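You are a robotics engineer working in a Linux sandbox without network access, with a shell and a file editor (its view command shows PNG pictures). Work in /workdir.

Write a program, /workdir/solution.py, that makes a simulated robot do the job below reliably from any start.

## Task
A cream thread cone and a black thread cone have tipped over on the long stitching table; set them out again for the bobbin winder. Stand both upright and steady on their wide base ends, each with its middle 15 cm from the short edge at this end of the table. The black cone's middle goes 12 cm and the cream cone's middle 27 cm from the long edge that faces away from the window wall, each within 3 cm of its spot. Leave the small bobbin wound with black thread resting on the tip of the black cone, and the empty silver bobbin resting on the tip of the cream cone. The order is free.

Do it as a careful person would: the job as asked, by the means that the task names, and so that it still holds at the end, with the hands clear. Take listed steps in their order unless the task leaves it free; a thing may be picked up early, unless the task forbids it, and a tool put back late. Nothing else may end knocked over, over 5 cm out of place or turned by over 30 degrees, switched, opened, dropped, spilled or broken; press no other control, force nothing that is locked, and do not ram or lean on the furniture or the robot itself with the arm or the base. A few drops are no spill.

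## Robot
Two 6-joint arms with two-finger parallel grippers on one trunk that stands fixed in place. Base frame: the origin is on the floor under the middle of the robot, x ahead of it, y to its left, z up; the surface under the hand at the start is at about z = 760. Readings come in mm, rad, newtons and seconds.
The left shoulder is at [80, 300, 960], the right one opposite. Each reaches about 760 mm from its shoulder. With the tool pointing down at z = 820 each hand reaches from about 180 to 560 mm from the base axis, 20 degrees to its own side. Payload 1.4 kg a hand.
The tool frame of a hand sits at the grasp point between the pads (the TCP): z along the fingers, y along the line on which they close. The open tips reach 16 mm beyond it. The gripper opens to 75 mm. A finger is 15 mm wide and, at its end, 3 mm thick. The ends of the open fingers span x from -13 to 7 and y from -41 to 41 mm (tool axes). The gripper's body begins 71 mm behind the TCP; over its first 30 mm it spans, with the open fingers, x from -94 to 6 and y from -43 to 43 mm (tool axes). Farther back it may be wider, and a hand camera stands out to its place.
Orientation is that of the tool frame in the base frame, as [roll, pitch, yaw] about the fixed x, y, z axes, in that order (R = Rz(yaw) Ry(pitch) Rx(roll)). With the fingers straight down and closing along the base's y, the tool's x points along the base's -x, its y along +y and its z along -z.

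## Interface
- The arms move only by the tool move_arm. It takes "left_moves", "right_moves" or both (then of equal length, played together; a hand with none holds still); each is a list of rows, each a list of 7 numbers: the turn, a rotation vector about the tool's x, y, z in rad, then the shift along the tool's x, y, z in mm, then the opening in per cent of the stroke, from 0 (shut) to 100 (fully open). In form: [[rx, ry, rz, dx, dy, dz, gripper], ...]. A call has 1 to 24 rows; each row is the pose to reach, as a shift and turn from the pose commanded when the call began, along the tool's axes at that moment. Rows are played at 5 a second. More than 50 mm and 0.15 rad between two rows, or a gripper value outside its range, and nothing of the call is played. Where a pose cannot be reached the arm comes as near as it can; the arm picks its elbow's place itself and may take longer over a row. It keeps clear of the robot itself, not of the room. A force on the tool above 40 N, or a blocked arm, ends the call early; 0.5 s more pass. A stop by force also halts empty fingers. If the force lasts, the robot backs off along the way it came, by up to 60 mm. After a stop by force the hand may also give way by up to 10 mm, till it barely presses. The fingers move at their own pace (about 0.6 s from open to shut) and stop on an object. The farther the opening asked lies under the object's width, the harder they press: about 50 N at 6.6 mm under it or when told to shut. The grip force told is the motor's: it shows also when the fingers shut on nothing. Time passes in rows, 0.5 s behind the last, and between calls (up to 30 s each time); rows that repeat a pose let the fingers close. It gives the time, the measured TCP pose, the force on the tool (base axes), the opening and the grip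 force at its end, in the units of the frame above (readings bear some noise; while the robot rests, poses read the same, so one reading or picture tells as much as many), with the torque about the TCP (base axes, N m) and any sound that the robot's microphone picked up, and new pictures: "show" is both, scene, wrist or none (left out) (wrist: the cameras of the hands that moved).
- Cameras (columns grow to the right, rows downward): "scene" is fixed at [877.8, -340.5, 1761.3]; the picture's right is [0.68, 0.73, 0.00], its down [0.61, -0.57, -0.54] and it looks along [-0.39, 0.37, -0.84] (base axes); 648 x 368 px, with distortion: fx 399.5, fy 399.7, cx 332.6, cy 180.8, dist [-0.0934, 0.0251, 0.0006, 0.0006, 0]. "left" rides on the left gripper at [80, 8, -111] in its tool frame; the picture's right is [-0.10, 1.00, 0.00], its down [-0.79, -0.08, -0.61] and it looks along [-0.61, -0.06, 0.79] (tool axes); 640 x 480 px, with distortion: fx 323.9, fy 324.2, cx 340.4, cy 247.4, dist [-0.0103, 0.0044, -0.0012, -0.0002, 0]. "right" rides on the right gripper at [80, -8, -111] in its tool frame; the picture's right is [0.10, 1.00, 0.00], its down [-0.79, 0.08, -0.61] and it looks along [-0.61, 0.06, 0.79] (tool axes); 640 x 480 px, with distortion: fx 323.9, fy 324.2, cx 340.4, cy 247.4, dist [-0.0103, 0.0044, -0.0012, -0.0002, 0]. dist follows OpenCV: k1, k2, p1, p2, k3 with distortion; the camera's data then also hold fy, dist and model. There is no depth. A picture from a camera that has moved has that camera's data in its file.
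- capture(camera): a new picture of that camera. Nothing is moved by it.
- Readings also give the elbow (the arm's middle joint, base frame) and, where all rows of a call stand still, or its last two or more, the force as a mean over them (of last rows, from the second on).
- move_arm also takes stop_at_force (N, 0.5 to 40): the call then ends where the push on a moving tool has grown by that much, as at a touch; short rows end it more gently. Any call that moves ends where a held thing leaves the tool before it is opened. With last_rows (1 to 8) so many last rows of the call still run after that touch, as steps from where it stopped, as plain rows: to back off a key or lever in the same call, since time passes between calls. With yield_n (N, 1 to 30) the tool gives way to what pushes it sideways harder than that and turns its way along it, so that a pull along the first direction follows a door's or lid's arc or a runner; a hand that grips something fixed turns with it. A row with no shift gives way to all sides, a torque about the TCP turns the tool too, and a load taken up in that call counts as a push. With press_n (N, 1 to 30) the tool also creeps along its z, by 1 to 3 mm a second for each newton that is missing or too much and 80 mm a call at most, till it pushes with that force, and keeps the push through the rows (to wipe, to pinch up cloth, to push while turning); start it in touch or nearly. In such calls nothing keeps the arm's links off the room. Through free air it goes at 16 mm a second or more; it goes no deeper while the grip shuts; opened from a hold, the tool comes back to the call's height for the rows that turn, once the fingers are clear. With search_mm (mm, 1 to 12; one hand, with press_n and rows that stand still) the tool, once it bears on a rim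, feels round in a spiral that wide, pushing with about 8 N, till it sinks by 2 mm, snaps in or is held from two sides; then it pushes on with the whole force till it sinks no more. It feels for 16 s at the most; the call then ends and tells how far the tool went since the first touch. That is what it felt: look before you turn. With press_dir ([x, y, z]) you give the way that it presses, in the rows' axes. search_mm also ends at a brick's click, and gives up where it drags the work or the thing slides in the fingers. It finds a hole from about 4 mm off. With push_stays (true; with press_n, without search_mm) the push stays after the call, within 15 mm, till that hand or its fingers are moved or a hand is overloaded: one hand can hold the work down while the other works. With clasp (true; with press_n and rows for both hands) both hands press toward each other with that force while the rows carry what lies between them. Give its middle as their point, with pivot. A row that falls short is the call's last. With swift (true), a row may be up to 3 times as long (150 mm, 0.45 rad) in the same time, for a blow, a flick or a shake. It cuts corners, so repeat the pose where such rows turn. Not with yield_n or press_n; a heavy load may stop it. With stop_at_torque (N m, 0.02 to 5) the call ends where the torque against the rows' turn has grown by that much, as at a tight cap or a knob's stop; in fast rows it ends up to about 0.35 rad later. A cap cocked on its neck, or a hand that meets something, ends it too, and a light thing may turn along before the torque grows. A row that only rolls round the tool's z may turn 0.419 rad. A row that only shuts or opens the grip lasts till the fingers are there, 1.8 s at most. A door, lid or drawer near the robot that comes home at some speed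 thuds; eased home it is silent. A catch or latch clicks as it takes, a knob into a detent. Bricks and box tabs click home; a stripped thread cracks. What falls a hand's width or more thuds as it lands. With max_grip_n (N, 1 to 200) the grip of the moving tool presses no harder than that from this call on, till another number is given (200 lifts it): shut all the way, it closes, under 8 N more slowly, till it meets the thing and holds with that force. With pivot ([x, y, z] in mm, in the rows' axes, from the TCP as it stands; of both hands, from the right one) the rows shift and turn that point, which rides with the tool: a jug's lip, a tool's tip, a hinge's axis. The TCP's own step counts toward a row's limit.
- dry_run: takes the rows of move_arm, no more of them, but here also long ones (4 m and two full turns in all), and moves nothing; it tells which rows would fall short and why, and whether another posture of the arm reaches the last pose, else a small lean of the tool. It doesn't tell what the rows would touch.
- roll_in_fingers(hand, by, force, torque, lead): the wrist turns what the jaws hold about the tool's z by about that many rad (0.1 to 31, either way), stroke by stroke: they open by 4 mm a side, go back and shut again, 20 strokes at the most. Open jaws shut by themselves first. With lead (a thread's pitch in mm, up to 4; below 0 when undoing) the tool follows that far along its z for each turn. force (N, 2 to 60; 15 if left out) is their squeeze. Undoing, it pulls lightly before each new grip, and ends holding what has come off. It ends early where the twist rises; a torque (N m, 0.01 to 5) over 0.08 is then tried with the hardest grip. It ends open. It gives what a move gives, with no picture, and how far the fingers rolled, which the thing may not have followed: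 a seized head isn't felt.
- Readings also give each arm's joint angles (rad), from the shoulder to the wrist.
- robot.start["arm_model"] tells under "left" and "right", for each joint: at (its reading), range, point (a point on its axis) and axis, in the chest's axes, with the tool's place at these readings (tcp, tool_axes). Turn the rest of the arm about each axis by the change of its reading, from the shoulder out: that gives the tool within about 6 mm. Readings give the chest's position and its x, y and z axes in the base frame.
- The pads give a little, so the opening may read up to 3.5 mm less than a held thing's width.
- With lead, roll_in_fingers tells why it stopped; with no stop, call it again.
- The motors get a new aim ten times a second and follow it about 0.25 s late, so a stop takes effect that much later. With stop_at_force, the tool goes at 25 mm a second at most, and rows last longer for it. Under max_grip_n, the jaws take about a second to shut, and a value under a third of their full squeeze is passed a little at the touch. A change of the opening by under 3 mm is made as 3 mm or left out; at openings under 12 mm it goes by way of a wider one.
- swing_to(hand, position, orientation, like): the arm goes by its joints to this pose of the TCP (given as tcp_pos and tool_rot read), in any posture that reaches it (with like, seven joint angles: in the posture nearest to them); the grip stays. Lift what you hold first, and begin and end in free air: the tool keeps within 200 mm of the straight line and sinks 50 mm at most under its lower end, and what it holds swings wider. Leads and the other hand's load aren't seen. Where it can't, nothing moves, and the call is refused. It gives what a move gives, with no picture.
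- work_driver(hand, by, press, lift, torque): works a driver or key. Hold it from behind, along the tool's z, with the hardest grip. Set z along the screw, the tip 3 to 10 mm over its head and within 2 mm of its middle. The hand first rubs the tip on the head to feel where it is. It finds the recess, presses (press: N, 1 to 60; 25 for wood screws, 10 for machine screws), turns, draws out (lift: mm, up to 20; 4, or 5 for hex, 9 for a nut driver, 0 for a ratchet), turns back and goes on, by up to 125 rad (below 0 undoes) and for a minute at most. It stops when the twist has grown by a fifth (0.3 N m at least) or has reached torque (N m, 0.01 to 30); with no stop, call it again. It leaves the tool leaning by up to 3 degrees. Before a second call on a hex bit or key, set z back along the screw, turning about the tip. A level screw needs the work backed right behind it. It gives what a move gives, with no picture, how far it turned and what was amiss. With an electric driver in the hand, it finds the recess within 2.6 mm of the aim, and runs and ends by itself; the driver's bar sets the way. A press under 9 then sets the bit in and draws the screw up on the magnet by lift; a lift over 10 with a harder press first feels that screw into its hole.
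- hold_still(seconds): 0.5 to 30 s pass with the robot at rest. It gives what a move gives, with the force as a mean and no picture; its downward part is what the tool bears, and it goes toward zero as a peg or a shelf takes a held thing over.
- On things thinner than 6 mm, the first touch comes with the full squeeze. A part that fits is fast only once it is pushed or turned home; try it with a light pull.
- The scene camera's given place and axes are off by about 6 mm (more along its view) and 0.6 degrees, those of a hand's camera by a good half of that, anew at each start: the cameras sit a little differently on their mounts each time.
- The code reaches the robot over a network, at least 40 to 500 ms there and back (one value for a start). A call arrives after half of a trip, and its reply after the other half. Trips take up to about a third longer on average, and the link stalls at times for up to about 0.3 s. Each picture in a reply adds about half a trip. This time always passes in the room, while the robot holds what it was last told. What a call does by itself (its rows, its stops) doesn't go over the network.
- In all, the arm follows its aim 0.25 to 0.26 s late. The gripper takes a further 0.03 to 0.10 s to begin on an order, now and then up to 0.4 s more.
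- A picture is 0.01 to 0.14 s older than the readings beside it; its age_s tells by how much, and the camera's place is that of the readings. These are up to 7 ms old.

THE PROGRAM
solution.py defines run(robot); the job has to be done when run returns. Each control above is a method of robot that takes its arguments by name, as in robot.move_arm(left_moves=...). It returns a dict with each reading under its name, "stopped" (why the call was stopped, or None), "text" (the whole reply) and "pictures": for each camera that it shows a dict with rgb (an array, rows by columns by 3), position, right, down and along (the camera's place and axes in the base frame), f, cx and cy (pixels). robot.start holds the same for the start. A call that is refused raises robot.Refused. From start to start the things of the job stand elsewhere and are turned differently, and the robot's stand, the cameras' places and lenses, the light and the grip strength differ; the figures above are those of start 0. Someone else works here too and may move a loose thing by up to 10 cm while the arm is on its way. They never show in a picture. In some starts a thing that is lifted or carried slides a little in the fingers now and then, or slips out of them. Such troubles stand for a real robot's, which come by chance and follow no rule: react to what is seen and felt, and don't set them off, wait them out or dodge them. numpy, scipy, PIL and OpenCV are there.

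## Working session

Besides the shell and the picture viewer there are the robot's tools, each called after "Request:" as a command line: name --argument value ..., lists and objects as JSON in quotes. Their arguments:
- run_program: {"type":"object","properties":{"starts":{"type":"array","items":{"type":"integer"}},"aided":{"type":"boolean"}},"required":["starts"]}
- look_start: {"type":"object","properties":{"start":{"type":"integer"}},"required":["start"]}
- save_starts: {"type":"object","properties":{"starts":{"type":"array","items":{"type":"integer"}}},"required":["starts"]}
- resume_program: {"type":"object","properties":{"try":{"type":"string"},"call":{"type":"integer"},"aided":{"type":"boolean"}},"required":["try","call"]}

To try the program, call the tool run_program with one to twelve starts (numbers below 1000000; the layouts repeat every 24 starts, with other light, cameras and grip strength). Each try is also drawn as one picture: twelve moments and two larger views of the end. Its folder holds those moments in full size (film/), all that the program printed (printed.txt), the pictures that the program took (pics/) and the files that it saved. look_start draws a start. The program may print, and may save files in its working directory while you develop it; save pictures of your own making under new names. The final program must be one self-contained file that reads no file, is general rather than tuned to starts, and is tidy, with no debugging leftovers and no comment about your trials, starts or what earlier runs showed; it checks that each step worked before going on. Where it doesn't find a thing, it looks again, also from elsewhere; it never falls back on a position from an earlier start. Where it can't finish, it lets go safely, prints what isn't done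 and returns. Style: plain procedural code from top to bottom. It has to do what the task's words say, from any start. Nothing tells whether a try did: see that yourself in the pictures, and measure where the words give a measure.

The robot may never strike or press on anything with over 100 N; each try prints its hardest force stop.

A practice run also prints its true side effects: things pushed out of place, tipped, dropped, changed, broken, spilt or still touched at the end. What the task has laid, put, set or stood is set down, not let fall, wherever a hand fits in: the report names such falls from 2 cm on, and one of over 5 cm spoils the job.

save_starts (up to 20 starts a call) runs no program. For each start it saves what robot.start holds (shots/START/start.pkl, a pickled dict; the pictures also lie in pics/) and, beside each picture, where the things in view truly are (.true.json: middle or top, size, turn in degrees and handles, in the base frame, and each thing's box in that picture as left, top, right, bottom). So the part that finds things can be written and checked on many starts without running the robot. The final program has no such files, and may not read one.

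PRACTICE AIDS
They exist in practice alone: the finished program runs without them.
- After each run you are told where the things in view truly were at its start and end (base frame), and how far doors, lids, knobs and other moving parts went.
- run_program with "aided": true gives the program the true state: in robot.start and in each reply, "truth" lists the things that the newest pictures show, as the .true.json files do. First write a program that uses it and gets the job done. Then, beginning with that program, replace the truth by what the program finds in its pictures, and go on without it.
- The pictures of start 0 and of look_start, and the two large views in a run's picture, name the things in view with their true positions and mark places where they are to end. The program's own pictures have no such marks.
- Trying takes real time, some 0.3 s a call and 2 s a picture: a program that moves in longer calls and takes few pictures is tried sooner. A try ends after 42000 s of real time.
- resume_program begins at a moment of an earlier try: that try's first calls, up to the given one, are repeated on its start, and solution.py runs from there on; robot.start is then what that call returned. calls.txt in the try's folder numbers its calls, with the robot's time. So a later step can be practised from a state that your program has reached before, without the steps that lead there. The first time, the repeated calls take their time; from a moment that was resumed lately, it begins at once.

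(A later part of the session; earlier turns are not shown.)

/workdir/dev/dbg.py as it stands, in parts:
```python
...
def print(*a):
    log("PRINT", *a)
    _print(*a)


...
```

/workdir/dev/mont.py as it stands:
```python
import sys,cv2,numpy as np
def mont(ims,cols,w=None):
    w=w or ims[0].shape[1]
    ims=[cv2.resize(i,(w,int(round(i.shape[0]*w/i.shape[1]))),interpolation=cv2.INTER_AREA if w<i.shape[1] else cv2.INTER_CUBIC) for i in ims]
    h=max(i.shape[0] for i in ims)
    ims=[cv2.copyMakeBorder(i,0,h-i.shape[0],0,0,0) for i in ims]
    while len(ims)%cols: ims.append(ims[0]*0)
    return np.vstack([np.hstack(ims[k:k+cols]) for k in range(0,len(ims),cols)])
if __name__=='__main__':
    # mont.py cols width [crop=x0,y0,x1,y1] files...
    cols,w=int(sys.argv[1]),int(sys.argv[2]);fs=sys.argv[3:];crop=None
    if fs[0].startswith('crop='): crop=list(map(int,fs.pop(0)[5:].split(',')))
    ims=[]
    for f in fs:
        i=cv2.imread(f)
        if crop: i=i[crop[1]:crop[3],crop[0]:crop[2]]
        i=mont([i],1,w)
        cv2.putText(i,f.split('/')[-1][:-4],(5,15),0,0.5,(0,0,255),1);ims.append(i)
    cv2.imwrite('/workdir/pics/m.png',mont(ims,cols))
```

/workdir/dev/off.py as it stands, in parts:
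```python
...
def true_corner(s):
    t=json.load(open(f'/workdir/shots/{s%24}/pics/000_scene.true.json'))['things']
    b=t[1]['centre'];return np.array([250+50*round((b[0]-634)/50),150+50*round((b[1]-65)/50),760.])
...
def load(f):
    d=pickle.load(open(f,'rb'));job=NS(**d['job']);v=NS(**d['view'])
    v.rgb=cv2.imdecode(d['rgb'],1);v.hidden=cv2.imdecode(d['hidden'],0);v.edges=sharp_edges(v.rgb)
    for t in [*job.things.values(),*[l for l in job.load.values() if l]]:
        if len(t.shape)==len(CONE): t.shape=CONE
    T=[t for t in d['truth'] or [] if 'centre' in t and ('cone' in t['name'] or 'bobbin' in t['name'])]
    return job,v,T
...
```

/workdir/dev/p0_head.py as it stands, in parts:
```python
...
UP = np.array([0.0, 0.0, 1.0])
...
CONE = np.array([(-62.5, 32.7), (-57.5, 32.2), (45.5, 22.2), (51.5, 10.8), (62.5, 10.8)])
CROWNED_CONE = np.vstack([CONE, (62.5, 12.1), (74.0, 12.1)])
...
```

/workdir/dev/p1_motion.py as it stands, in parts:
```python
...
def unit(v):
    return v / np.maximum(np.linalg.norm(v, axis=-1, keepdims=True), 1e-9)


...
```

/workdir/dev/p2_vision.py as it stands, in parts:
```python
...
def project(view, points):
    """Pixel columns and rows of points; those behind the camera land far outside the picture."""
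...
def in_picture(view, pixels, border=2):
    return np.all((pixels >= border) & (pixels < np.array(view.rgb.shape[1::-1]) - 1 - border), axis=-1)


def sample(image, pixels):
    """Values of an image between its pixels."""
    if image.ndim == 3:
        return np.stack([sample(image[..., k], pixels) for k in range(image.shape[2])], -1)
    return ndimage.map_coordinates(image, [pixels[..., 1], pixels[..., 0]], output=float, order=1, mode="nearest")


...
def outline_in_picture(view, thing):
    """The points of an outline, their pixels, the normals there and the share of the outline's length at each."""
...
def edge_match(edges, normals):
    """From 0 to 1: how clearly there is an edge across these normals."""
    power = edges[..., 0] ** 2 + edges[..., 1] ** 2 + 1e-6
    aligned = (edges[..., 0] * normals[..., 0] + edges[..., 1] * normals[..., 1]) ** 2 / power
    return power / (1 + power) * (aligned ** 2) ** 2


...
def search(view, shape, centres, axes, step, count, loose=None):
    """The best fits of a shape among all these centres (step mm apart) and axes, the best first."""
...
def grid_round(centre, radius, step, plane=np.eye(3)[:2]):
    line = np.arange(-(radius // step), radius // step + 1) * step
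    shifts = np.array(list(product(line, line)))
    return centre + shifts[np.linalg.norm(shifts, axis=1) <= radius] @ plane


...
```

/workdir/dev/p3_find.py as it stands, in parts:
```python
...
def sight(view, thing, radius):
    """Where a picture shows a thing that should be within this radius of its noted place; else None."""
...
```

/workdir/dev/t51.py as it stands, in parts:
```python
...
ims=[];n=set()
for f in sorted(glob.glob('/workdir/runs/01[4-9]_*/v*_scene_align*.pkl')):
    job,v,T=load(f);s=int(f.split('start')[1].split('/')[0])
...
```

View /workdir/pics/m.png

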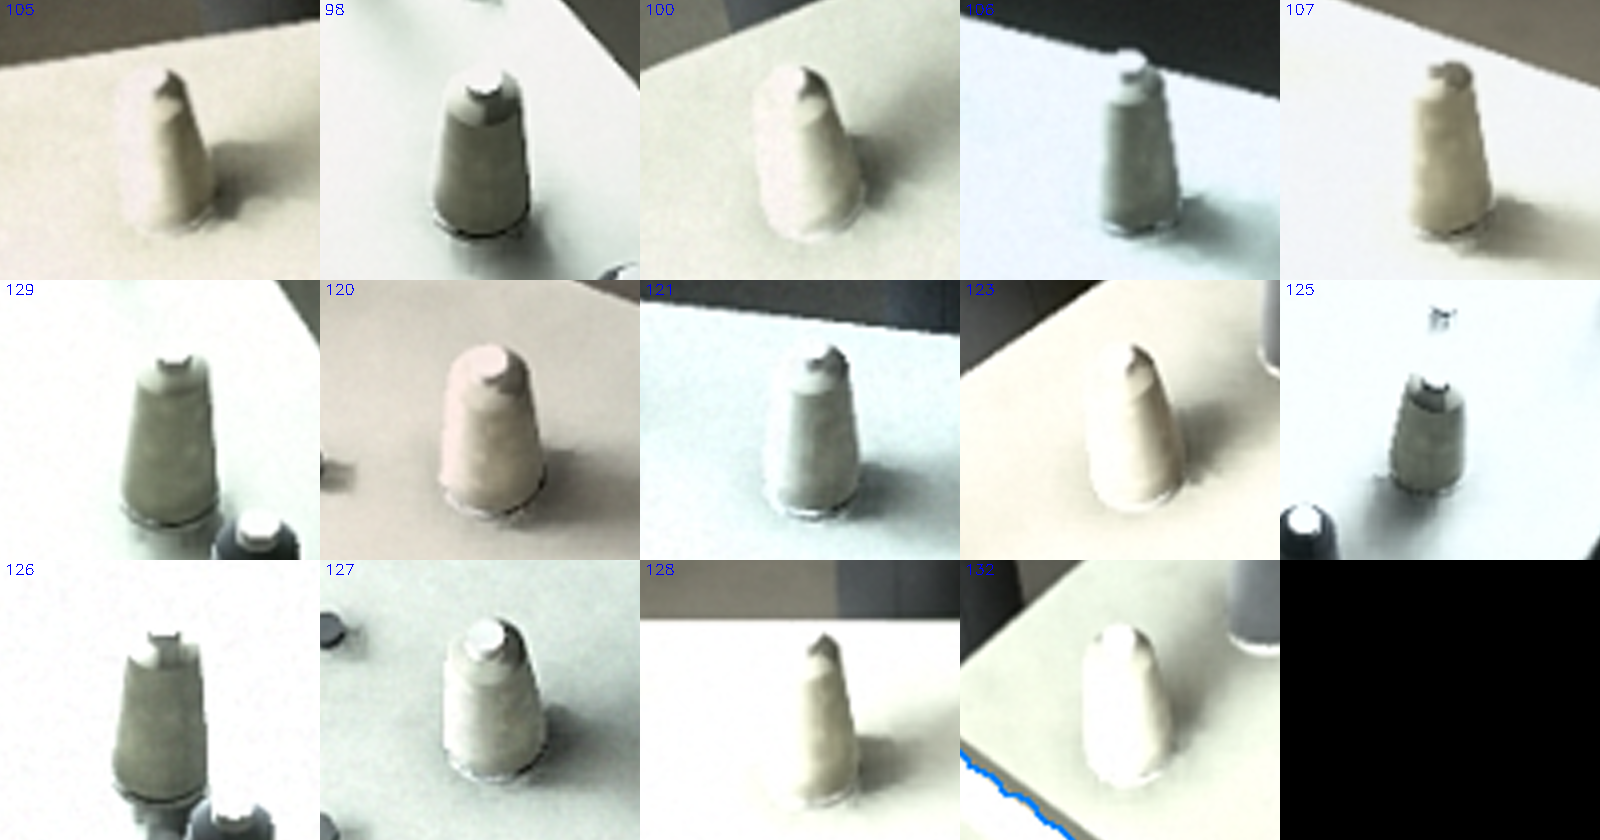

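```bash
cd /workdir/dev; export OMP_NUM_THREADS=1 OPENBLAS_NUM_THREADS=1; cat > t52.py <<'EOF'
from off import *
def crossing(view,cone):
    towards=unit((view.position-cone.centre)*[1,1,0]); across=np.cross(UP,towards)
    ang=np.linspace(-1.0,1.0,9)[:,None,None]
    hs=np.linspace(CONE[1]+[9,-.9],CONE[2]-[9,-.9],30)
    P=cone.centre+hs[:,:1]*UP+hs[:,1:]*(np.cos(ang)*towards+np.sin(ang)*across)
    px=project(view,P);d=unit(px[:,-1:]-px[:,:1])
    m=edge_match(sample(view.edges,px),d)*(sample(view.hidden,px)==0)
    return m.max(1).mean()
n={};R=[]
for f in sorted(glob.glob('/workdir/runs/01[4-9]_*/v*_scene_align*.pkl')):
    job,v,T=load(f);s=int(f.split('start')[1].split('/')[0])
    off=job.corner-true_corner(s)
    for t in T:
        c=np.array(t['centre'],float)
        if 'cone' in t['name'] and t['tilt']<=2 and c[0]<true_corner(s)[0]+260 and abs(c[2]-822)<4:
            nm='black' if c[1]>true_corner(s)[1]-195 else 'cream'
            if job.held not in (None,nm): continue
            held=job.held==nm
            bob=[b for b in T if 'bobbin' in b['name'] and np.linalg.norm(np.array(b['centre'])-c-[0,0,68])<12]
            k=(s,nm,held,bool(bob));n[k]=n.get(k,0)+1
            if n[k]>2: continue
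            r=search(v,CROWNED_CONE if bob else CONE,grid_round((c+off)*[1,1,0]+[0,0,822.5],70.,3.),[UP],3.,6)
            u=[]
            for x in r:
                if all(np.linalg.norm(x.centre-y.centre)>5 for y in u): u.append(x)
            print(s,f.split('/')[-1][:4],nm,'held' if held else 'crown' if bob else 'free',' | '.join(f"{x.score:.2f} c{crossing(v,x):.2f} {(x.centre-c-off)[:2].round().astype(int)}" for x in u[:3]),flush=True)
EOF
python3 t52.py > /tmp/t52.txt; grep cream /tmp/t52.txt; grep black /tmp/t52.txt
```

```text
105 v013 cream free 0.27 c0.15 [ 0 -2] | 0.22 c0.48 [-5 29] | 0.22 c0.59 [ 3 19]
105 v080 cream free 0.27 c0.20 [ 0 -2] | 0.23 c0.55 [-5 29] | 0.23 c0.62 [ 5 18]
98 v034 cream free 0.48 c0.37 [-1  2] | 0.25 c0.58 [11 20] | 0.16 c0.60 [21 35]
98 v043 cream free 0.49 c0.44 [0 2] | 0.29 c0.62 [ 9 17] | 0.16 c0.53 [-12 -20]
98 v088 cream crown 0.50 c0.38 [-1  1] | 0.26 c0.65 [ 9 17] | 0.23 c0.61 [14 23]
98 v089 cream crown 0.50 c0.39 [-1  1] | 0.25 c0.64 [11 20] | 0.12 c0.54 [-16 -30]
100 v021 cream free 0.38 c0.07 [1 0] | 0.17 c0.41 [ 5 20] | 0.16 c0.54 [21 -3]
100 v097 cream crown 0.36 c0.16 [4 0] | 0.16 c0.57 [16 -2] | 0.14 c0.44 [-4 32]
100 v098 cream crown 0.36 c0.15 [4 0] | 0.15 c0.42 [-4 31] | 0.13 c0.57 [26 36]
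106 v020 cream held 0.52 c0.33 [-9  4] | 0.26 c0.25 [-37 -13] | 0.15 c0.53 [19 19]
106 v022 cream free 0.37 c0.28 [-6  5] | 0.29 c0.47 [-7 17] | 0.20 c0.49 [-36 -14]
106 v048 cream crown 0.37 c0.25 [-5  6] | 0.19 c0.79 [18 29] | 0.19 c0.40 [-33 -13]
106 v049 cream crown 0.38 c0.24 [-5  6] | 0.19 c0.37 [-32 -11] | 0.19 c0.78 [18 29]
107 v021 cream held 0.36 c0.56 [-13 -12] | 0.17 c0.77 [14  9] | 0.16 c0.82 [28 20]
107 v023 cream free 0.29 c0.17 [-5 -5] | 0.26 c0.29 [-14 -13] | 0.18 c0.56 [-15  50]
107 v034 cream held 0.30 c0.47 [-4 12] | 0.17 c0.26 [-3 -3] | 0.14 c0.71 [-14  36]
107 v036 cream free 0.37 c0.27 [-3 -5] | 0.30 c0.51 [-2 12] | 0.20 c0.77 [-11  32]
107 v071 cream crown 0.37 c0.29 [-2 -3] | 0.19 c0.74 [-10  33] | 0.17 c0.59 [12  7]
107 v090 cream crown 0.36 c0.35 [-2 -4] | 0.24 c0.66 [12  9] | 0.17 c0.71 [-7 29]
129 v024 cream free 0.41 c0.38 [-5  6] | 0.36 c0.45 [ 2 25] | 0.29 c0.49 [ 7 36]
129 v055 cream crown 0.46 c0.40 [-4  6] | 0.32 c0.48 [ 3 25] | 0.31 c0.51 [ 6 34]
129 v056 cream crown 0.44 c0.37 [-4  6] | 0.33 c0.47 [ 2 25] | 0.31 c0.51 [ 7 35]
120 v023 cream held 0.37 c0.19 [-5  3] | 0.17 c0.38 [11 13] | 0.15 c0.15 [60 35]
120 v025 cream free 0.43 c0.19 [-4  4] | 0.21 c0.44 [-2 18] | 0.14 c0.49 [11 12]
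120 v036 cream free 0.44 c0.25 [-4  4] | 0.22 c0.46 [-2 19] | 0.15 c0.57 [23 14]
121 v033 cream held 0.38 c0.26 [-11   3] | 0.19 c0.21 [-34  -2] | 0.17 c0.78 [29 13]
121 v036 cream free 0.41 c0.31 [-2  6] | 0.24 c0.66 [ 3 22] | 0.19 c0.70 [24 12]
121 v102 cream crown 0.40 c0.39 [-2  6] | 0.24 c0.61 [-3 24] | 0.14 c0.19 [ -3 -36]
121 v103 cream crown 0.41 c0.32 [-2  6] | 0.23 c0.51 [-3 26] | 0.15 c0.15 [ -4 -34]
123 v021 cream held 0.19 c0.00 [-1  5] | 0.12 c0.48 [ 3 33] | 0.09 c0.51 [ 7 50]
123 v023 cream free 0.37 c0.06 [1 5] | 0.17 c0.55 [ 8 41] | 0.17 c0.20 [  1 -10]
123 v055 cream free 0.37 c0.07 [1 5] | 0.17 c0.72 [33 26] | 0.17 c0.53 [ 8 41]
125 v028 cream free 0.38 c0.39 [-3 23] | 0.33 c0.41 [8 2] | 0.18 c0.40 [-13  68]
125 v035 cream held 0.23 c0.41 [8 8] | 0.16 c0.13 [13  0] | 0.15 c0.50 [-13  40]
125 v037 cream free 0.34 c0.38 [-1 23] | 0.33 c0.37 [7 7] | 0.13 c0.66 [ 26 -26]
125 v078 cream held 0.19 c0.23 [10  5] | 0.17 c0.38 [-13  45] | 0.15 c0.02 [-32 -45]
125 v096 cream crown 0.31 c0.41 [10  1] | 0.30 c0.38 [-3 28] | 0.05 c0.01 [-61  28]
125 v097 cream crown 0.30 c0.40 [9 2] | 0.30 c0.35 [-3 28] | 0.05 c0.02 [-58  21]
126 v030 cream held 0.35 c0.76 [-1  1] | 0.30 c0.25 [-2 -7] | 0.26 c0.79 [ 2 21]
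126 v033 cream free 0.38 c0.44 [-1  0] | 0.33 c0.61 [ 2 20] | 0.23 c0.72 [ 5 41]
126 v042 cream free 0.38 c0.54 [-1  2] | 0.34 c0.75 [ 2 19] | 0.17 c0.80 [ 7 50]
126 v076 cream crown 0.33 c0.50 [-2  2] | 0.29 c0.67 [ 1 18] | 0.23 c0.69 [ 4 36]
126 v077 cream crown 0.33 c0.48 [-2  2] | 0.24 c0.66 [ 4 37] | 0.12 c0.54 [19 60]
127 v026 cream held 0.46 c0.40 [-9  5] | 0.19 c0.59 [7 9] | 0.13 c0.28 [-62  38]
127 v028 cream free 0.43 c0.24 [-9  4] | 0.23 c0.58 [-2 21] | 0.14 c0.22 [  1 -69]
127 v057 cream crown 0.45 c0.15 [-9  4] | 0.16 c0.50 [-4 41] | 0.10 c0.17 [ 36 -44]
127 v058 cream crown 0.46 c0.19 [-9  4] | 0.22 c0.59 [-2 21] | 0.16 c0.48 [-4 41]
128 v012 cream held 0.41 c0.06 [3 4] | 0.16 c0.02 [-26  -2] | 0.14 c0.41 [-3 52]
128 v014 cream held 0.33 c0.17 [1 4] | 0.17 c0.23 [-31  -1] | 0.16 c0.59 [21  8]
128 v016 cream free 0.27 c0.21 [6 4] | 0.24 c0.50 [-3 33] | 0.20 c0.57 [-5 40]
128 v025 cream free 0.27 c0.19 [6 4] | 0.25 c0.49 [-4 34] | 0.15 c0.19 [-25  -1]
128 v053 cream crown 0.31 c0.18 [7 5] | 0.24 c0.48 [-5 34] | 0.19 c0.71 [13 29]
128 v054 cream crown 0.31 c0.20 [7 5] | 0.24 c0.51 [-5 33] | 0.20 c0.76 [13 29]
132 v035 cream held 0.21 c0.01 [-2  5]
132 v037 cream free 0.32 c0.01 [-2  4] | 0.20 c0.37 [  8 -10] | 0.14 c0.46 [ 37 -36]
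132 v063 cream crown 0.34 c0.01 [-2  5] | 0.20 c0.40 [  8 -12] | 0.18 c0.11 [ -6 -15]
132 v064 cream crown 0.35 c0.01 [-1  5] | 0.20 c0.38 [  9 -11] | 0.18 c0.13 [ -6 -16]
105 v025 black held 0.49 c0.46 [-3  1] | 0.21 c0.77 [16  3] | 0.14 c0.49 [ -9 -56]
105 v027 black held 0.46 c0.01 [-5  1] | 0.14 c0.37 [-14 -54] | 0.13 c0.74 [ 38 -11]
105 v029 black free 0.54 c0.10 [-3  1] | 0.21 c0.48 [-25  70] | 0.19 c0.71 [32 -2]
105 v050 black crown 0.55 c0.15 [-3  1] | 0.21 c0.38 [-34   6] | 0.18 c0.37 [-9 66]
105 v051 black crown 0.54 c0.15 [-3  1] | 0.19 c0.44 [-10  67] | 0.17 c0.69 [40 -4]
98 v017 black held 0.13 c0.16 [1 4] | 0.07 c0.24 [-16 -10] | 0.06 c0.37 [-34 -27]
98 v019 black free 0.56 c0.18 [-2  3] | 0.22 c0.54 [12 18] | 0.10 c0.15 [-70  11]
98 v034 black free 0.55 c0.23 [-2  3] | 0.22 c0.54 [13 20] | 0.21 c0.25 [-13 -13]
98 v088 black crown 0.57 c0.20 [-2  4] | 0.20 c0.57 [13 21] | 0.15 c0.25 [ 42 -38]
98 v089 black crown 0.58 c0.20 [-2  4] | 0.20 c0.55 [13 21] | 0.12 c0.30 [ 11 -65]
100 v010 black held 0.46 c0.07 [-3  7] | 0.23 c0.71 [15 -1] | 0.16 c0.30 [-39  29]
100 v012 black free 0.58 c0.10 [-2  6] | 0.15 c0.50 [-37  17] | 0.15 c0.25 [-40 -35]
100 v021 black free 0.58 c0.26 [-2  3] | 0.18 c0.51 [-33  17] | 0.14 c0.30 [-39 -36]
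100 v097 black crown 0.56 c0.16 [-2  3] | 0.20 c0.60 [-26  14] | 0.17 c0.87 [ 24 -16]
100 v098 black crown 0.56 c0.08 [-3  4] | 0.20 c0.61 [-25  14] | 0.17 c0.87 [ 25 -16]
106 v010 black held 0.43 c0.01 [-8  6] | 0.17 c0.62 [11 13] | 0.14 c0.35 [-39  -2]
106 v012 black free 0.50 c0.12 [-8  4] | 0.22 c0.61 [16 12] | 0.17 c0.70 [27 16]
106 v022 black free 0.51 c0.07 [-8  4] | 0.21 c0.61 [16 12] | 0.19 c0.70 [25 15]
106 v048 black crown 0.52 c0.07 [-8  3] | 0.24 c0.60 [17 12] | 0.16 c0.63 [-47 -13]
106 v049 black crown 0.52 c0.10 [-8  3] | 0.23 c0.60 [18 13] | 0.16 c0.63 [-47 -13]
107 v043 black held 0.16 c0.11 [-7 -4] | 0.13 c0.44 [ -4 -58] | 0.13 c0.12 [-23 -10]
107 v045 black free 0.51 c0.04 [-7 -9] | 0.17 c0.72 [29 13] | 0.17 c0.74 [-61  30]
107 v071 black crown 0.45 c0.06 [-7 -8] | 0.19 c0.71 [22  9] | 0.16 c0.75 [-61  30]
129 v010 black held 
129 v012 black free 0.54 c0.18 [-5  3] | 0.27 c0.40 [ 3 20] | 0.19 c0.39 [-16 -20]
129 v024 black free 0.56 c0.16 [-5  3] | 0.28 c0.38 [ 3 20] | 0.16 c0.31 [ 30 -37]
129 v055 black crown 0.59 c0.15 [-6  3] | 0.31 c0.41 [ 3 21] | 0.16 c0.24 [ 34 -45]
129 v056 black crown 0.60 c0.18 [-6  3] | 0.31 c0.40 [ 3 21] | 0.15 c0.27 [ 34 -44]
120 v036 black free 0.57 c0.25 [-5  3] | 0.16 c0.80 [21 12] | 0.13 c0.45 [-47 -11]
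120 v043 black held 0.22 c0.54 [-9  4] | 0.17 c0.59 [55 19] | 0.09 c0.24 [ 66 -21]
120 v045 black free 0.60 c0.21 [-4  3] | 0.19 c0.81 [19 13] | 0.13 c0.66 [59 20]
120 v094 black crown 0.57 c0.25 [-3  3] | 0.23 c0.56 [-41 -66] | 0.18 c0.43 [ 20 -28]
120 v095 black crown 0.58 c0.25 [-3  3] | 0.23 c0.51 [-41 -67] | 0.17 c0.76 [19 13]
121 v010 black held 0.30 c0.03 [-10   9] | 0.12 c0.25 [-11 -41] | 0.10 c0.27 [  0 -27]
121 v012 black held 0.36 c0.36 [-7  9] | 0.11 c0.14 [-16 -40] | 0.11 c0.81 [25  9]
121 v014 black free 0.47 c0.35 [-4  5] | 0.17 c0.77 [27  6] | 0.14 c0.58 [-8 38]
121 v036 black free 0.48 c0.28 [-5  5] | 0.19 c0.84 [25  6] | 0.17 c0.57 [-15  42]
123 v014 black free 0.57 c0.20 [-4  7] | 0.48 c0.47 [1 4] | 0.27 c0.56 [-38  37]
123 v023 black free 0.58 c0.41 [-2  5] | 0.27 c0.49 [-39  35] | 0.16 c0.69 [ 33 -21]
123 v055 black crown 0.59 c0.41 [-2  6] | 0.18 c0.41 [-35  28] | 0.17 c0.68 [ 28 -18]
123 v056 black crown 0.59 c0.41 [-2  6] | 0.21 c0.26 [-20   2] | 0.19 c0.41 [-35  27]
125 v017 black held 0.06 c0.04 [8 2] | 0.06 c0.00 [-4 15] | 0.04 c0.03 [-40 -14]
125 v019 black free 0.53 c0.15 [5 4] | 0.25 c0.30 [-6 20] | 0.10 c0.13 [-33  54]
125 v028 black free 0.53 c0.09 [5 5] | 0.25 c0.34 [-5 20] | 0.16 c0.23 [-40 -52]
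125 v080 black crown 0.55 c0.11 [6 5] | 0.15 c0.21 [-49 -53] | 0.11 c0.14 [56 43]
125 v096 black crown 0.55 c0.08 [6 5] | 0.11 c0.15 [56 43] | 0.08 c0.09 [-61   7]
126 v020 black held 
126 v022 black free 0.45 c0.17 [-1  0] | 0.26 c0.44 [ 3 20] | 0.20 c0.16 [ -6 -25]
126 v033 black free 0.45 c0.17 [-1  0] | 0.27 c0.47 [ 3 19] | 0.22 c0.25 [ -4 -25]
126 v076 black crown 0.54 c0.17 [0 1] | 0.29 c0.47 [ 4 21] | 0.17 c0.60 [ -6 -34]
126 v077 black crown 0.55 c0.24 [0 1] | 0.35 c0.42 [1 7] | 0.08 c0.13 [58 14]
127 v017 black held 0.57 c0.24 [-9  4] | 0.14 c0.69 [17  6] | 0.11 c0.26 [65 -1]
127 v019 black free 0.64 c0.30 [-8  4] | 0.17 c0.56 [-74  16] | 0.17 c0.68 [14  6]
127 v028 black free 0.67 c0.24 [-9  4] | 0.16 c0.58 [-74  16] | 0.16 c0.72 [18  5]
127 v057 black crown 0.61 c0.27 [-8  4] | 0.15 c0.54 [-67  19] | 0.14 c0.40 [-12  38]
127 v058 black crown 0.61 c0.30 [-9  4] | 0.16 c0.40 [-32   4] | 0.14 c0.58 [-69  18]
128 v023 black held 0.42 c0.25 [0 6] | 0.17 c0.49 [ 56 -37] | 0.17 c0.70 [18  0]
128 v025 black free 0.53 c0.27 [1 4] | 0.17 c0.68 [-19  69] | 0.16 c0.45 [ 56 -40]
128 v053 black crown 0.52 c0.39 [3 4] | 0.17 c0.67 [-13  68] | 0.16 c0.50 [-10  47]
128 v054 black crown 0.51 c0.33 [2 4] | 0.16 c0.68 [-17  68] | 0.16 c0.50 [-10  47]
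132 v017 black held 0.43 c0.29 [-5 11] | 0.14 c0.44 [-20  34] | 0.14 c0.43 [-42  38]
132 v019 black held 0.37 c0.20 [-4 12] | 0.12 c0.20 [-60  -8] | 0.12 c0.85 [ 28 -32]
132 v021 black free 0.60 c0.28 [-3  8] | 0.55 c0.52 [1 3] | 0.13 c0.10 [43 30]
132 v037 black free 0.57 c0.45 [-3  8] | 0.14 c0.07 [42 30] | 0.14 c0.89 [ 11 -19]
132 v063 black crown 0.56 c0.57 [0 5] | 0.11 c0.33 [-15 -69] | 0.10 c0.12 [47 23]
132 v064 black crown 0.56 c0.52 [-1  6] | 0.11 c0.29 [-15 -68] | 0.10 c0.11 [47 23]
```

```bash
cd /workdir/dev; export OMP_NUM_THREADS=1 OPENBLAS_NUM_THREADS=1; cat > t53.py <<'EOF'
from off import *
n={}
for f in sorted(glob.glob('/workdir/runs/01[6-9]_*/v*_check_[bc]*.pkl')+glob.glob('/workdir/runs/01[6-9]_*/v*_hunt*.pkl')):
    job,v,T=load(f);s=int(f.split('start')[1].split('/')[0])
    C=[np.array(t['centre'],float) for t in T if 'cone' in t['name'] and t['tilt']<=2 and abs(t['centre'][2]-822)<4]
    if len(C)<2 or 'black' not in job.things or 'cream' not in job.things: continue
    if not all(in_picture(v,project(v,c),40) for c in C): continue
    n[s]=n.get(s,0)+1
    if n[s]>4: continue
    b,c=(sight(v,job.things[k],60.) for k in ('black','cream'))
    if b is None or c is None: print(s,f.split('/')[-1],b is None,c is None);continue
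    e=(c.centre-b.centre)-(C[0]-C[1])
    print(s,f.split('/')[-1][:22],'%.2f %.2f'%(b.score,c.score),'rel err',e,'abs',b.centre-C[1],'head %.0f h %.0f'%(np.degrees(np.arctan2(v.axes[2][1],v.axes[2][0])),v.position[2]-760),flush=True)
EOF
python3 t53.py
```

```text
105 v028_left_check_cone.p 0.76 0.61 rel err [ 2.2 -0.6 -3.3] abs [-3.4  1.7  4.6] head -106 h 294
98 v033_right_check_cone. 0.75 0.64 rel err [-5.5  2.  -5. ] abs [11.7 10.6 11.5] head 7 h 259
98 v042_right_check_cone. 0.69 0.59 rel err [-4.1  3.  -4.1] abs [ 9.1 11.5  9.6] head 1 h 259
98 v056_right_check_bobbi 0.55 0.55 rel err [ -3.8   0.6 -10.6] abs [ 2.  25.1  9.8] head 4 h 266
98 v059_right_hunt.pkl True False
100 v020_right_check_cone. 0.75 0.72 rel err [4.2 1.7 2.2] abs [-8.4 -0.2 -1.7] head 106 h 284
100 v035_right_check_bobbi 0.60 0.54 rel err [-2.  -5.3  2.8] abs [ 8.8 14.7  8.1] head 19 h 276
100 v036_right_check_bobbi 0.39 0.50 rel err [-1.3 -8.1  1.9] abs [ 9.6 14.5 11.1] head 49 h 277
100 v038_right_hunt.pkl 0.61 0.56 rel err [ 1.2  0.9 -1.2] abs [ 4.9  7.9 10.5] head 19 h 257
106 v034_left_check_bobbin 0.51 0.54 rel err [ 9.4 -4.6 -8.2] abs [-4.1  3.3  4.4] head -8 h 264
106 v045_right_check_bobbi 0.60 0.46 rel err [-14.3  -2.9  -4.2] abs [10.  15.3 11.6] head 3 h 244
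106 v047_right_check_bobbi 0.67 0.52 rel err [-14.7  -4.8  -0.1] abs [11.2 12.2  7.4] head 19 h 276
107 v035_right_check_cone. 0.53 0.53 rel err [ 129.9 -361.9   41.7] abs [-134.4  359.2  -38.2] head 5 h 248
107 v044_left_check_cone.p 0.75 0.55 rel err [-4.7 -1.8 -6.1] abs [2.6 3.1 3.9] head -112 h 294
107 v056_right_check_bobbi 0.51 0.50 rel err [ 3.7 -3.8 -6.2] abs [-2.4 -5.3  4.8] head 6 h 273
107 v068_right_check_bobbi 0.52 0.44 rel err [-1.2  1.3  2.6] abs [-2.3 -5.   1.9] head 8 h 264
129 v023_right_check_cone. 0.76 0.74 rel err [3.5 1.4 1.6] abs [-7.9  1.7 -7.8] head 98 h 272
129 v052_right_check_bobbi 0.58 0.48 rel err [ 3.2  0.1 -3.4] abs [ 9.7 19.5 16.5] head 10 h 279
129 v053_left_check_bobbin.pkl False True
129 v054_right_check_bobbi 0.53 0.49 rel err [ 1.7 -1.4 -3.9] abs [ 8.6 22.4 16.5] head 19 h 274
120 v035_left_check_cone.p 0.62 0.56 rel err [8.1 1.9 2.7] abs [-0.5 -9.2 10.9] head -4 h 234
120 v044_left_check_cone.p 0.64 0.57 rel err [5.4 1.3 2. ] abs [ 0.8 -7.4  7. ] head 0 h 255
120 v057_right_check_bobbi 0.53 0.53 rel err [13.7  1.5  8.7] abs [  0.6 -24.   -0.8] head 9 h 259
120 v066_right_hunt.pkl False True
121 v034_right_check_cone. 0.73 0.67 rel err [ 4.3  2.  -1.2] abs [-6.7 -0.   4.3] head 103 h 275
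121 v035_right_check_cone. 0.66 0.63 rel err [ 2.9 -2.3  7.2] abs [-5.6 -0.1 -2.4] head 19 h 277
121 v101_right_check_bobbi 0.66 0.49 rel err [ 3.6 -0.1  7. ] abs [-7.3 -3.5 -1.1] head 20 h 278
123 v037_right_check_bobbi 0.52 0.50 rel err [6.4 1.8 4.9] abs [ -1.3 -13.4   1.4] head 9 h 263
123 v054_right_check_bobbi 0.51 0.60 rel err [4.2 1.3 7.5] abs [ -0.7 -12.6  -0.5] head 19 h 278
125 v027_right_check_cone. 0.70 0.70 rel err [-4.1  1.5  5.1] abs [ 1.5 -6.1  1.9] head 109 h 290
125 v094_right_check_bobbi 0.47 0.43 rel err [-16.9  -9.5  30.4] abs [  4.8  -6.3 -15.7] head 19 h 270
125 v095_right_check_bobbi 0.38 0.50 rel err [-8.2 -0.1 10.5] abs [ -2.6 -15.7 -10.7] head 49 h 270
126 v031_right_check_cone. 0.68 0.65 rel err [-2.6  0.7 -0.4] abs [ 2.6 -6.1  3.5] head 101 h 274
126 v032_right_check_cone. 0.60 0.44 rel err [-3.4 -4.2  0.3] abs [ 5.8 12.6  9.9] head 19 h 277
126 v041_left_check_cone.p 0.47 0.52 rel err [-8.7  0.6 -7.6] abs [ 2.4 15.5 -2.9] head -6 h 244
126 v054_right_check_bobbi 0.63 0.40 rel err [ 1.7 -1.9  2.4] abs [ 5.9 11.2  9.1] head 8 h 277
127 v042_right_check_bobbi 0.66 0.57 rel err [ 1.  -0.   1.3] abs [-3.1  2.   4.5] head -0 h 267
127 v043_right_hunt.pkl 0.42 0.44 rel err [-3.1 -5.8  2.9] abs [0.7 6.7 2. ] head 19 h 254
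127 v056_right_check_bobbi 0.57 0.60 rel err [-1.3 -2.5  2. ] abs [-0.5  4.2  3.2] head 19 h 275
128 v037_right_check_bobbi 0.60 0.52 rel err [ 1.1 -2.8  8.6] abs [-4.5 -4.3 -3.6] head 8 h 270
128 v038_right_hunt.pkl 0.51 0.43 rel err [-6.6 -3.7 10.9] abs [ 3.8 -2.3 -8.8] head 19 h 256
128 v051_left_check_bobbin 0.48 0.52 rel err [11.9  0.3  2.7] abs [ 3.9 -9.1  1.7] head 11 h 275
128 v052_right_check_bobbi 0.55 0.56 rel err [3.5 1.9 2. ] abs [-6.7 -8.4  0.7] head 19 h 276
132 v060_right_check_bobbi 0.57 0.53 rel err [-3.7  0.2  1.7] abs [ 0.3 -2.7  2.1] head 8 h 263
132 v061_right_check_bobbi 0.53 0.46 rel err [-2.3  0.8  0.2] abs [-2.1 -4.1  5.5] head 20 h 275
132 v062_right_check_bobbi 0.54 0.56 rel err [-8.8 -6.6  9.9] abs [ 4.1  1.7 -5.2] head 19 h 274
```

```bash
cd /workdir/dev; export OMP_NUM_THREADS=1 OPENBLAS_NUM_THREADS=1; cat > t54.py <<'EOF'
from off import *
if not os.path.exists('scenefits.pkl'):
  n={};R=[]
  for f in sorted(glob.glob('/workdir/runs/01[4-9]_*/v*_scene_align*.pkl')):
    job,v,T=load(f);s=int(f.split('start')[1].split('/')[0])
    off=job.corner-true_corner(s)
    for t in T:
        c=np.array(t['centre'],float)
        if 'cone' in t['name'] and t['tilt']<=2 and c[0]<true_corner(s)[0]+260 and abs(c[2]-822)<4:
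            nm='black' if c[1]>true_corner(s)[1]-195 else 'cream'
            if job.held not in (None,nm): continue
            held=job.held==nm
            bob=[b for b in T if 'bobbin' in b['name'] and np.linalg.norm(np.array(b['centre'])-c-[0,0,68])<12]
            k=(s,nm,held,bool(bob));n[k]=n.get(k,0)+1
            if n[k]>2: continue
            r=search(v,CROWNED_CONE if bob else CONE,grid_round((c+off)*[1,1,0]+[0,0,822.5],70.,3.),[UP],3.,6)
            u=[]
            for x in r:
                if all(np.linalg.norm(x.centre-y.centre)>5 for y in u): u.append(x)
            R.append((f,s,nm,'held' if held else 'crown' if bob else 'free',u,c+off))
  pickle.dump(R,open('scenefits.pkl','wb'))
R=pickle.load(open('scenefits.pkl','rb'))
def crossing(view,cone):
    towards=unit((view.position-cone.centre)*[1,1,0]); across=np.cross(UP,towards)
    ang=np.linspace(-1.0,1.0,9)[:,None,None]
    hs=np.linspace(CONE[1]+[12,-1.2],CONE[2]-[25,-2.4],24)
    P=cone.centre+hs[:,:1]*UP+hs[:,1:]*(np.cos(ang)*towards+np.sin(ang)*across)
    px=project(view,P);d=unit(px[:,-1:]-px[:,:1])
    m=edge_match(sample(view.edges,px),d)*(sample(view.hidden,px)==0)
    return m.max(1).mean()
def foot(view,cone):
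    points, pixels, normals, sh = outline_in_picture(view, cone)
    low = points[:, 2] < cone.centre[2] - 56
    return np.max([edge_match(sample(view.edges, pixels[low]+k*normals[low]), normals[low]) for k in (-.7,0,.7)],0).mean()
for f,s,nm,kind,u,c in R:
    if nm!='cream' or not u: continue
    job,v,T=load(f)
    print(s,f.split('/')[-1][:4],nm,kind,' | '.join(f"{x.score:.2f} f{foot(v,x):.2f} c{crossing(v,x):.2f} {(x.centre-c)[:2].round().astype(int)}" for x in u[:3]),flush=True)
EOF
python3 t54.py
```

```text
105 v013 cream free 0.27 f0.34 c0.12 [ 0 -2] | 0.22 f0.51 c0.48 [-5 29] | 0.22 f0.57 c0.52 [ 3 19]
105 v080 cream free 0.27 f0.36 c0.14 [ 0 -2] | 0.23 f0.52 c0.55 [-5 29] | 0.23 f0.57 c0.54 [ 5 18]
98 v034 cream free 0.48 f0.67 c0.27 [-1  2] | 0.25 f0.13 c0.58 [11 20] | 0.16 f0.02 c0.60 [21 35]
98 v043 cream free 0.49 f0.66 c0.36 [0 2] | 0.29 f0.22 c0.62 [ 9 17] | 0.16 f0.23 c0.43 [-12 -20]
98 v088 cream crown 0.50 f0.65 c0.27 [-1  1] | 0.26 f0.25 c0.64 [ 9 17] | 0.23 f0.11 c0.61 [14 23]
98 v089 cream crown 0.50 f0.65 c0.24 [-1  1] | 0.25 f0.17 c0.64 [11 20] | 0.12 f0.15 c0.51 [-16 -30]
100 v021 cream free 0.38 f0.55 c0.04 [1 0] | 0.17 f0.43 c0.39 [ 5 20] | 0.16 f0.08 c0.55 [21 -3]
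100 v097 cream crown 0.36 f0.58 c0.08 [4 0] | 0.16 f0.12 c0.56 [16 -2] | 0.14 f0.33 c0.33 [-4 32]
100 v098 cream crown 0.36 f0.57 c0.08 [4 0] | 0.15 f0.33 c0.32 [-4 31] | 0.13 f0.12 c0.55 [26 36]
106 v020 cream held 0.52 f0.57 c0.34 [-9  4] | 0.26 f0.39 c0.13 [-37 -13] | 0.15 f0.04 c0.54 [19 19]
106 v022 cream free 0.37 f0.36 c0.24 [-6  5] | 0.29 f0.56 c0.47 [-7 17] | 0.20 f0.27 c0.32 [-36 -14]
106 v048 cream crown 0.37 f0.43 c0.21 [-5  6] | 0.19 f0.03 c0.77 [18 29] | 0.19 f0.27 c0.30 [-33 -13]
106 v049 cream crown 0.38 f0.43 c0.22 [-5  6] | 0.19 f0.26 c0.25 [-32 -11] | 0.19 f0.04 c0.77 [18 29]
107 v021 cream held 0.36 f0.57 c0.53 [-13 -12] | 0.17 f0.06 c0.77 [14  9] | 0.16 f0.03 c0.49 [28 20]
107 v023 cream free 0.29 f0.36 c0.12 [-5 -5] | 0.26 f0.33 c0.12 [-14 -13] | 0.18 f0.37 c0.57 [-15  50]
107 v034 cream held 0.30 f0.57 c0.42 [-4 12] | 0.17 f0.39 c0.19 [-3 -3] | 0.14 f0.55 c0.71 [-14  36]
107 v036 cream free 0.37 f0.41 c0.12 [-3 -5] | 0.30 f0.53 c0.44 [-2 12] | 0.20 f0.55 c0.74 [-11  32]
107 v071 cream crown 0.37 f0.41 c0.20 [-2 -3] | 0.19 f0.55 c0.70 [-10  33] | 0.17 f0.06 c0.56 [12  7]
107 v090 cream crown 0.36 f0.50 c0.33 [-2 -4] | 0.24 f0.27 c0.57 [12  9] | 0.17 f0.49 c0.67 [-7 29]
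129 v024 cream free 0.41 f0.60 c0.28 [-5  6] | 0.36 f0.39 c0.45 [ 2 25] | 0.29 f0.33 c0.49 [ 7 36]
129 v055 cream crown 0.46 f0.59 c0.34 [-4  6] | 0.32 f0.31 c0.48 [ 3 25] | 0.31 f0.32 c0.52 [ 6 34]
129 v056 cream crown 0.44 f0.58 c0.30 [-4  6] | 0.33 f0.31 c0.47 [ 2 25] | 0.31 f0.33 c0.51 [ 7 35]
120 v023 cream held 0.37 f0.47 c0.18 [-5  3] | 0.17 f0.09 c0.37 [11 13] | 0.15 f0.02 c0.12 [60 35]
120 v025 cream free 0.43 f0.49 c0.17 [-4  4] | 0.21 f0.41 c0.42 [-2 18] | 0.14 f0.14 c0.49 [11 12]
120 v036 cream free 0.44 f0.49 c0.17 [-4  4] | 0.22 f0.44 c0.43 [-2 19] | 0.15 f0.02 c0.57 [23 14]
121 v033 cream held 0.38 f0.63 c0.13 [-11   3] | 0.19 f0.16 c0.22 [-34  -2] | 0.17 f0.17 c0.78 [29 13]
121 v036 cream free 0.41 f0.57 c0.22 [-2  6] | 0.24 f0.52 c0.57 [ 3 22] | 0.19 f0.06 c0.68 [24 12]
121 v102 cream crown 0.40 f0.53 c0.26 [-2  6] | 0.24 f0.53 c0.48 [-3 24] | 0.14 f0.23 c0.16 [ -3 -36]
121 v103 cream crown 0.41 f0.55 c0.17 [-2  6] | 0.23 f0.55 c0.41 [-3 26] | 0.15 f0.26 c0.13 [ -4 -34]
123 v021 cream held 0.19 f0.25 c0.00 [-1  5] | 0.12 f0.32 c0.37 [ 3 33] | 0.09 f0.28 c0.51 [ 7 50]
123 v023 cream free 0.37 f0.65 c0.02 [1 5] | 0.17 f0.39 c0.54 [ 8 41] | 0.17 f0.42 c0.15 [  1 -10]
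123 v055 cream free 0.37 f0.63 c0.02 [1 5] | 0.17 f0.11 c0.66 [33 26] | 0.17 f0.39 c0.53 [ 8 41]
125 v028 cream free 0.38 f0.13 c0.37 [-3 23] | 0.33 f0.53 c0.24 [8 2] | 0.18 f0.30 c0.22 [-13  68]
125 v035 cream held 0.23 f0.58 c0.35 [8 8] | 0.16 f0.50 c0.03 [13  0] | 0.15 f0.26 c0.49 [-13  40]
125 v037 cream free 0.34 f0.32 c0.38 [-1 23] | 0.33 f0.49 c0.37 [7 7] | 0.13 f0.22 c0.33 [ 26 -26]
125 v078 cream held 0.19 f0.53 c0.12 [10  5] | 0.17 f0.33 c0.36 [-13  45] | 0.15 f0.19 c0.02 [-32 -45]
125 v096 cream crown 0.31 f0.53 c0.26 [10  1] | 0.30 f0.16 c0.34 [-3 28] | 0.05 f0.02 c0.01 [-61  28]
125 v097 cream crown 0.30 f0.50 c0.29 [9 2] | 0.30 f0.17 c0.32 [-3 28] | 0.05 f0.04 c0.01 [-58  21]
126 v030 cream held 0.35 f0.68 c0.61 [-1  1] | 0.30 f0.63 c0.11 [-2 -7] | 0.26 f0.37 c0.80 [ 2 21]
126 v033 cream free 0.38 f0.64 c0.20 [-1  0] | 0.33 f0.29 c0.61 [ 2 20] | 0.23 f0.20 c0.73 [ 5 41]
126 v042 cream free 0.38 f0.58 c0.43 [-1  2] | 0.34 f0.15 c0.67 [ 2 19] | 0.17 f0.03 c0.78 [ 7 50]
126 v076 cream crown 0.33 f0.53 c0.43 [-2  2] | 0.29 f0.30 c0.62 [ 1 18] | 0.23 f0.04 c0.71 [ 4 36]
126 v077 cream crown 0.33 f0.54 c0.40 [-2  2] | 0.24 f0.05 c0.68 [ 4 37] | 0.12 f0.03 c0.52 [19 60]
127 v026 cream held 0.46 f0.51 c0.32 [-9  5] | 0.19 f0.11 c0.59 [7 9] | 0.13 f0.22 c0.19 [-62  38]
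127 v028 cream free 0.43 f0.60 c0.14 [-9  4] | 0.23 f0.39 c0.55 [-2 21] | 0.14 f0.13 c0.20 [  1 -69]
127 v057 cream crown 0.45 f0.63 c0.09 [-9  4] | 0.16 f0.33 c0.27 [-4 41] | 0.10 f0.08 c0.15 [ 36 -44]
127 v058 cream crown 0.46 f0.65 c0.12 [-9  4] | 0.22 f0.38 c0.53 [-2 21] | 0.16 f0.32 c0.32 [-4 41]
128 v012 cream held 0.41 f0.53 c0.02 [3 4] | 0.16 f0.17 c0.00 [-26  -2] | 0.14 f0.24 c0.41 [-3 52]
128 v014 cream held 0.33 f0.37 c0.14 [1 4] | 0.17 f0.23 c0.23 [-31  -1] | 0.16 f0.14 c0.54 [21  8]
128 v016 cream free 0.27 f0.42 c0.08 [6 4] | 0.24 f0.60 c0.49 [-3 33] | 0.20 f0.63 c0.58 [-5 40]
128 v025 cream free 0.27 f0.43 c0.06 [6 4] | 0.25 f0.64 c0.52 [-4 34] | 0.15 f0.12 c0.08 [-25  -1]
128 v053 cream crown 0.31 f0.45 c0.06 [7 5] | 0.24 f0.65 c0.50 [-5 34] | 0.19 f0.34 c0.71 [13 29]
128 v054 cream crown 0.31 f0.43 c0.07 [7 5] | 0.24 f0.62 c0.51 [-5 33] | 0.20 f0.35 c0.70 [13 29]
132 v035 cream held 0.21 f0.10 c0.00 [-2  5]
132 v037 cream free 0.32 f0.49 c0.01 [-2  4] | 0.20 f0.23 c0.35 [  8 -10] | 0.14 f0.25 c0.46 [ 37 -36]
132 v063 cream crown 0.34 f0.48 c0.01 [-2  5] | 0.20 f0.25 c0.37 [  8 -12] | 0.18 f0.40 c0.11 [ -6 -15]
132 v064 cream crown 0.35 f0.49 c0.01 [-1  5] | 0.20 f0.26 c0.38 [  9 -11] | 0.18 f0.40 c0.13 [ -6 -16]
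```

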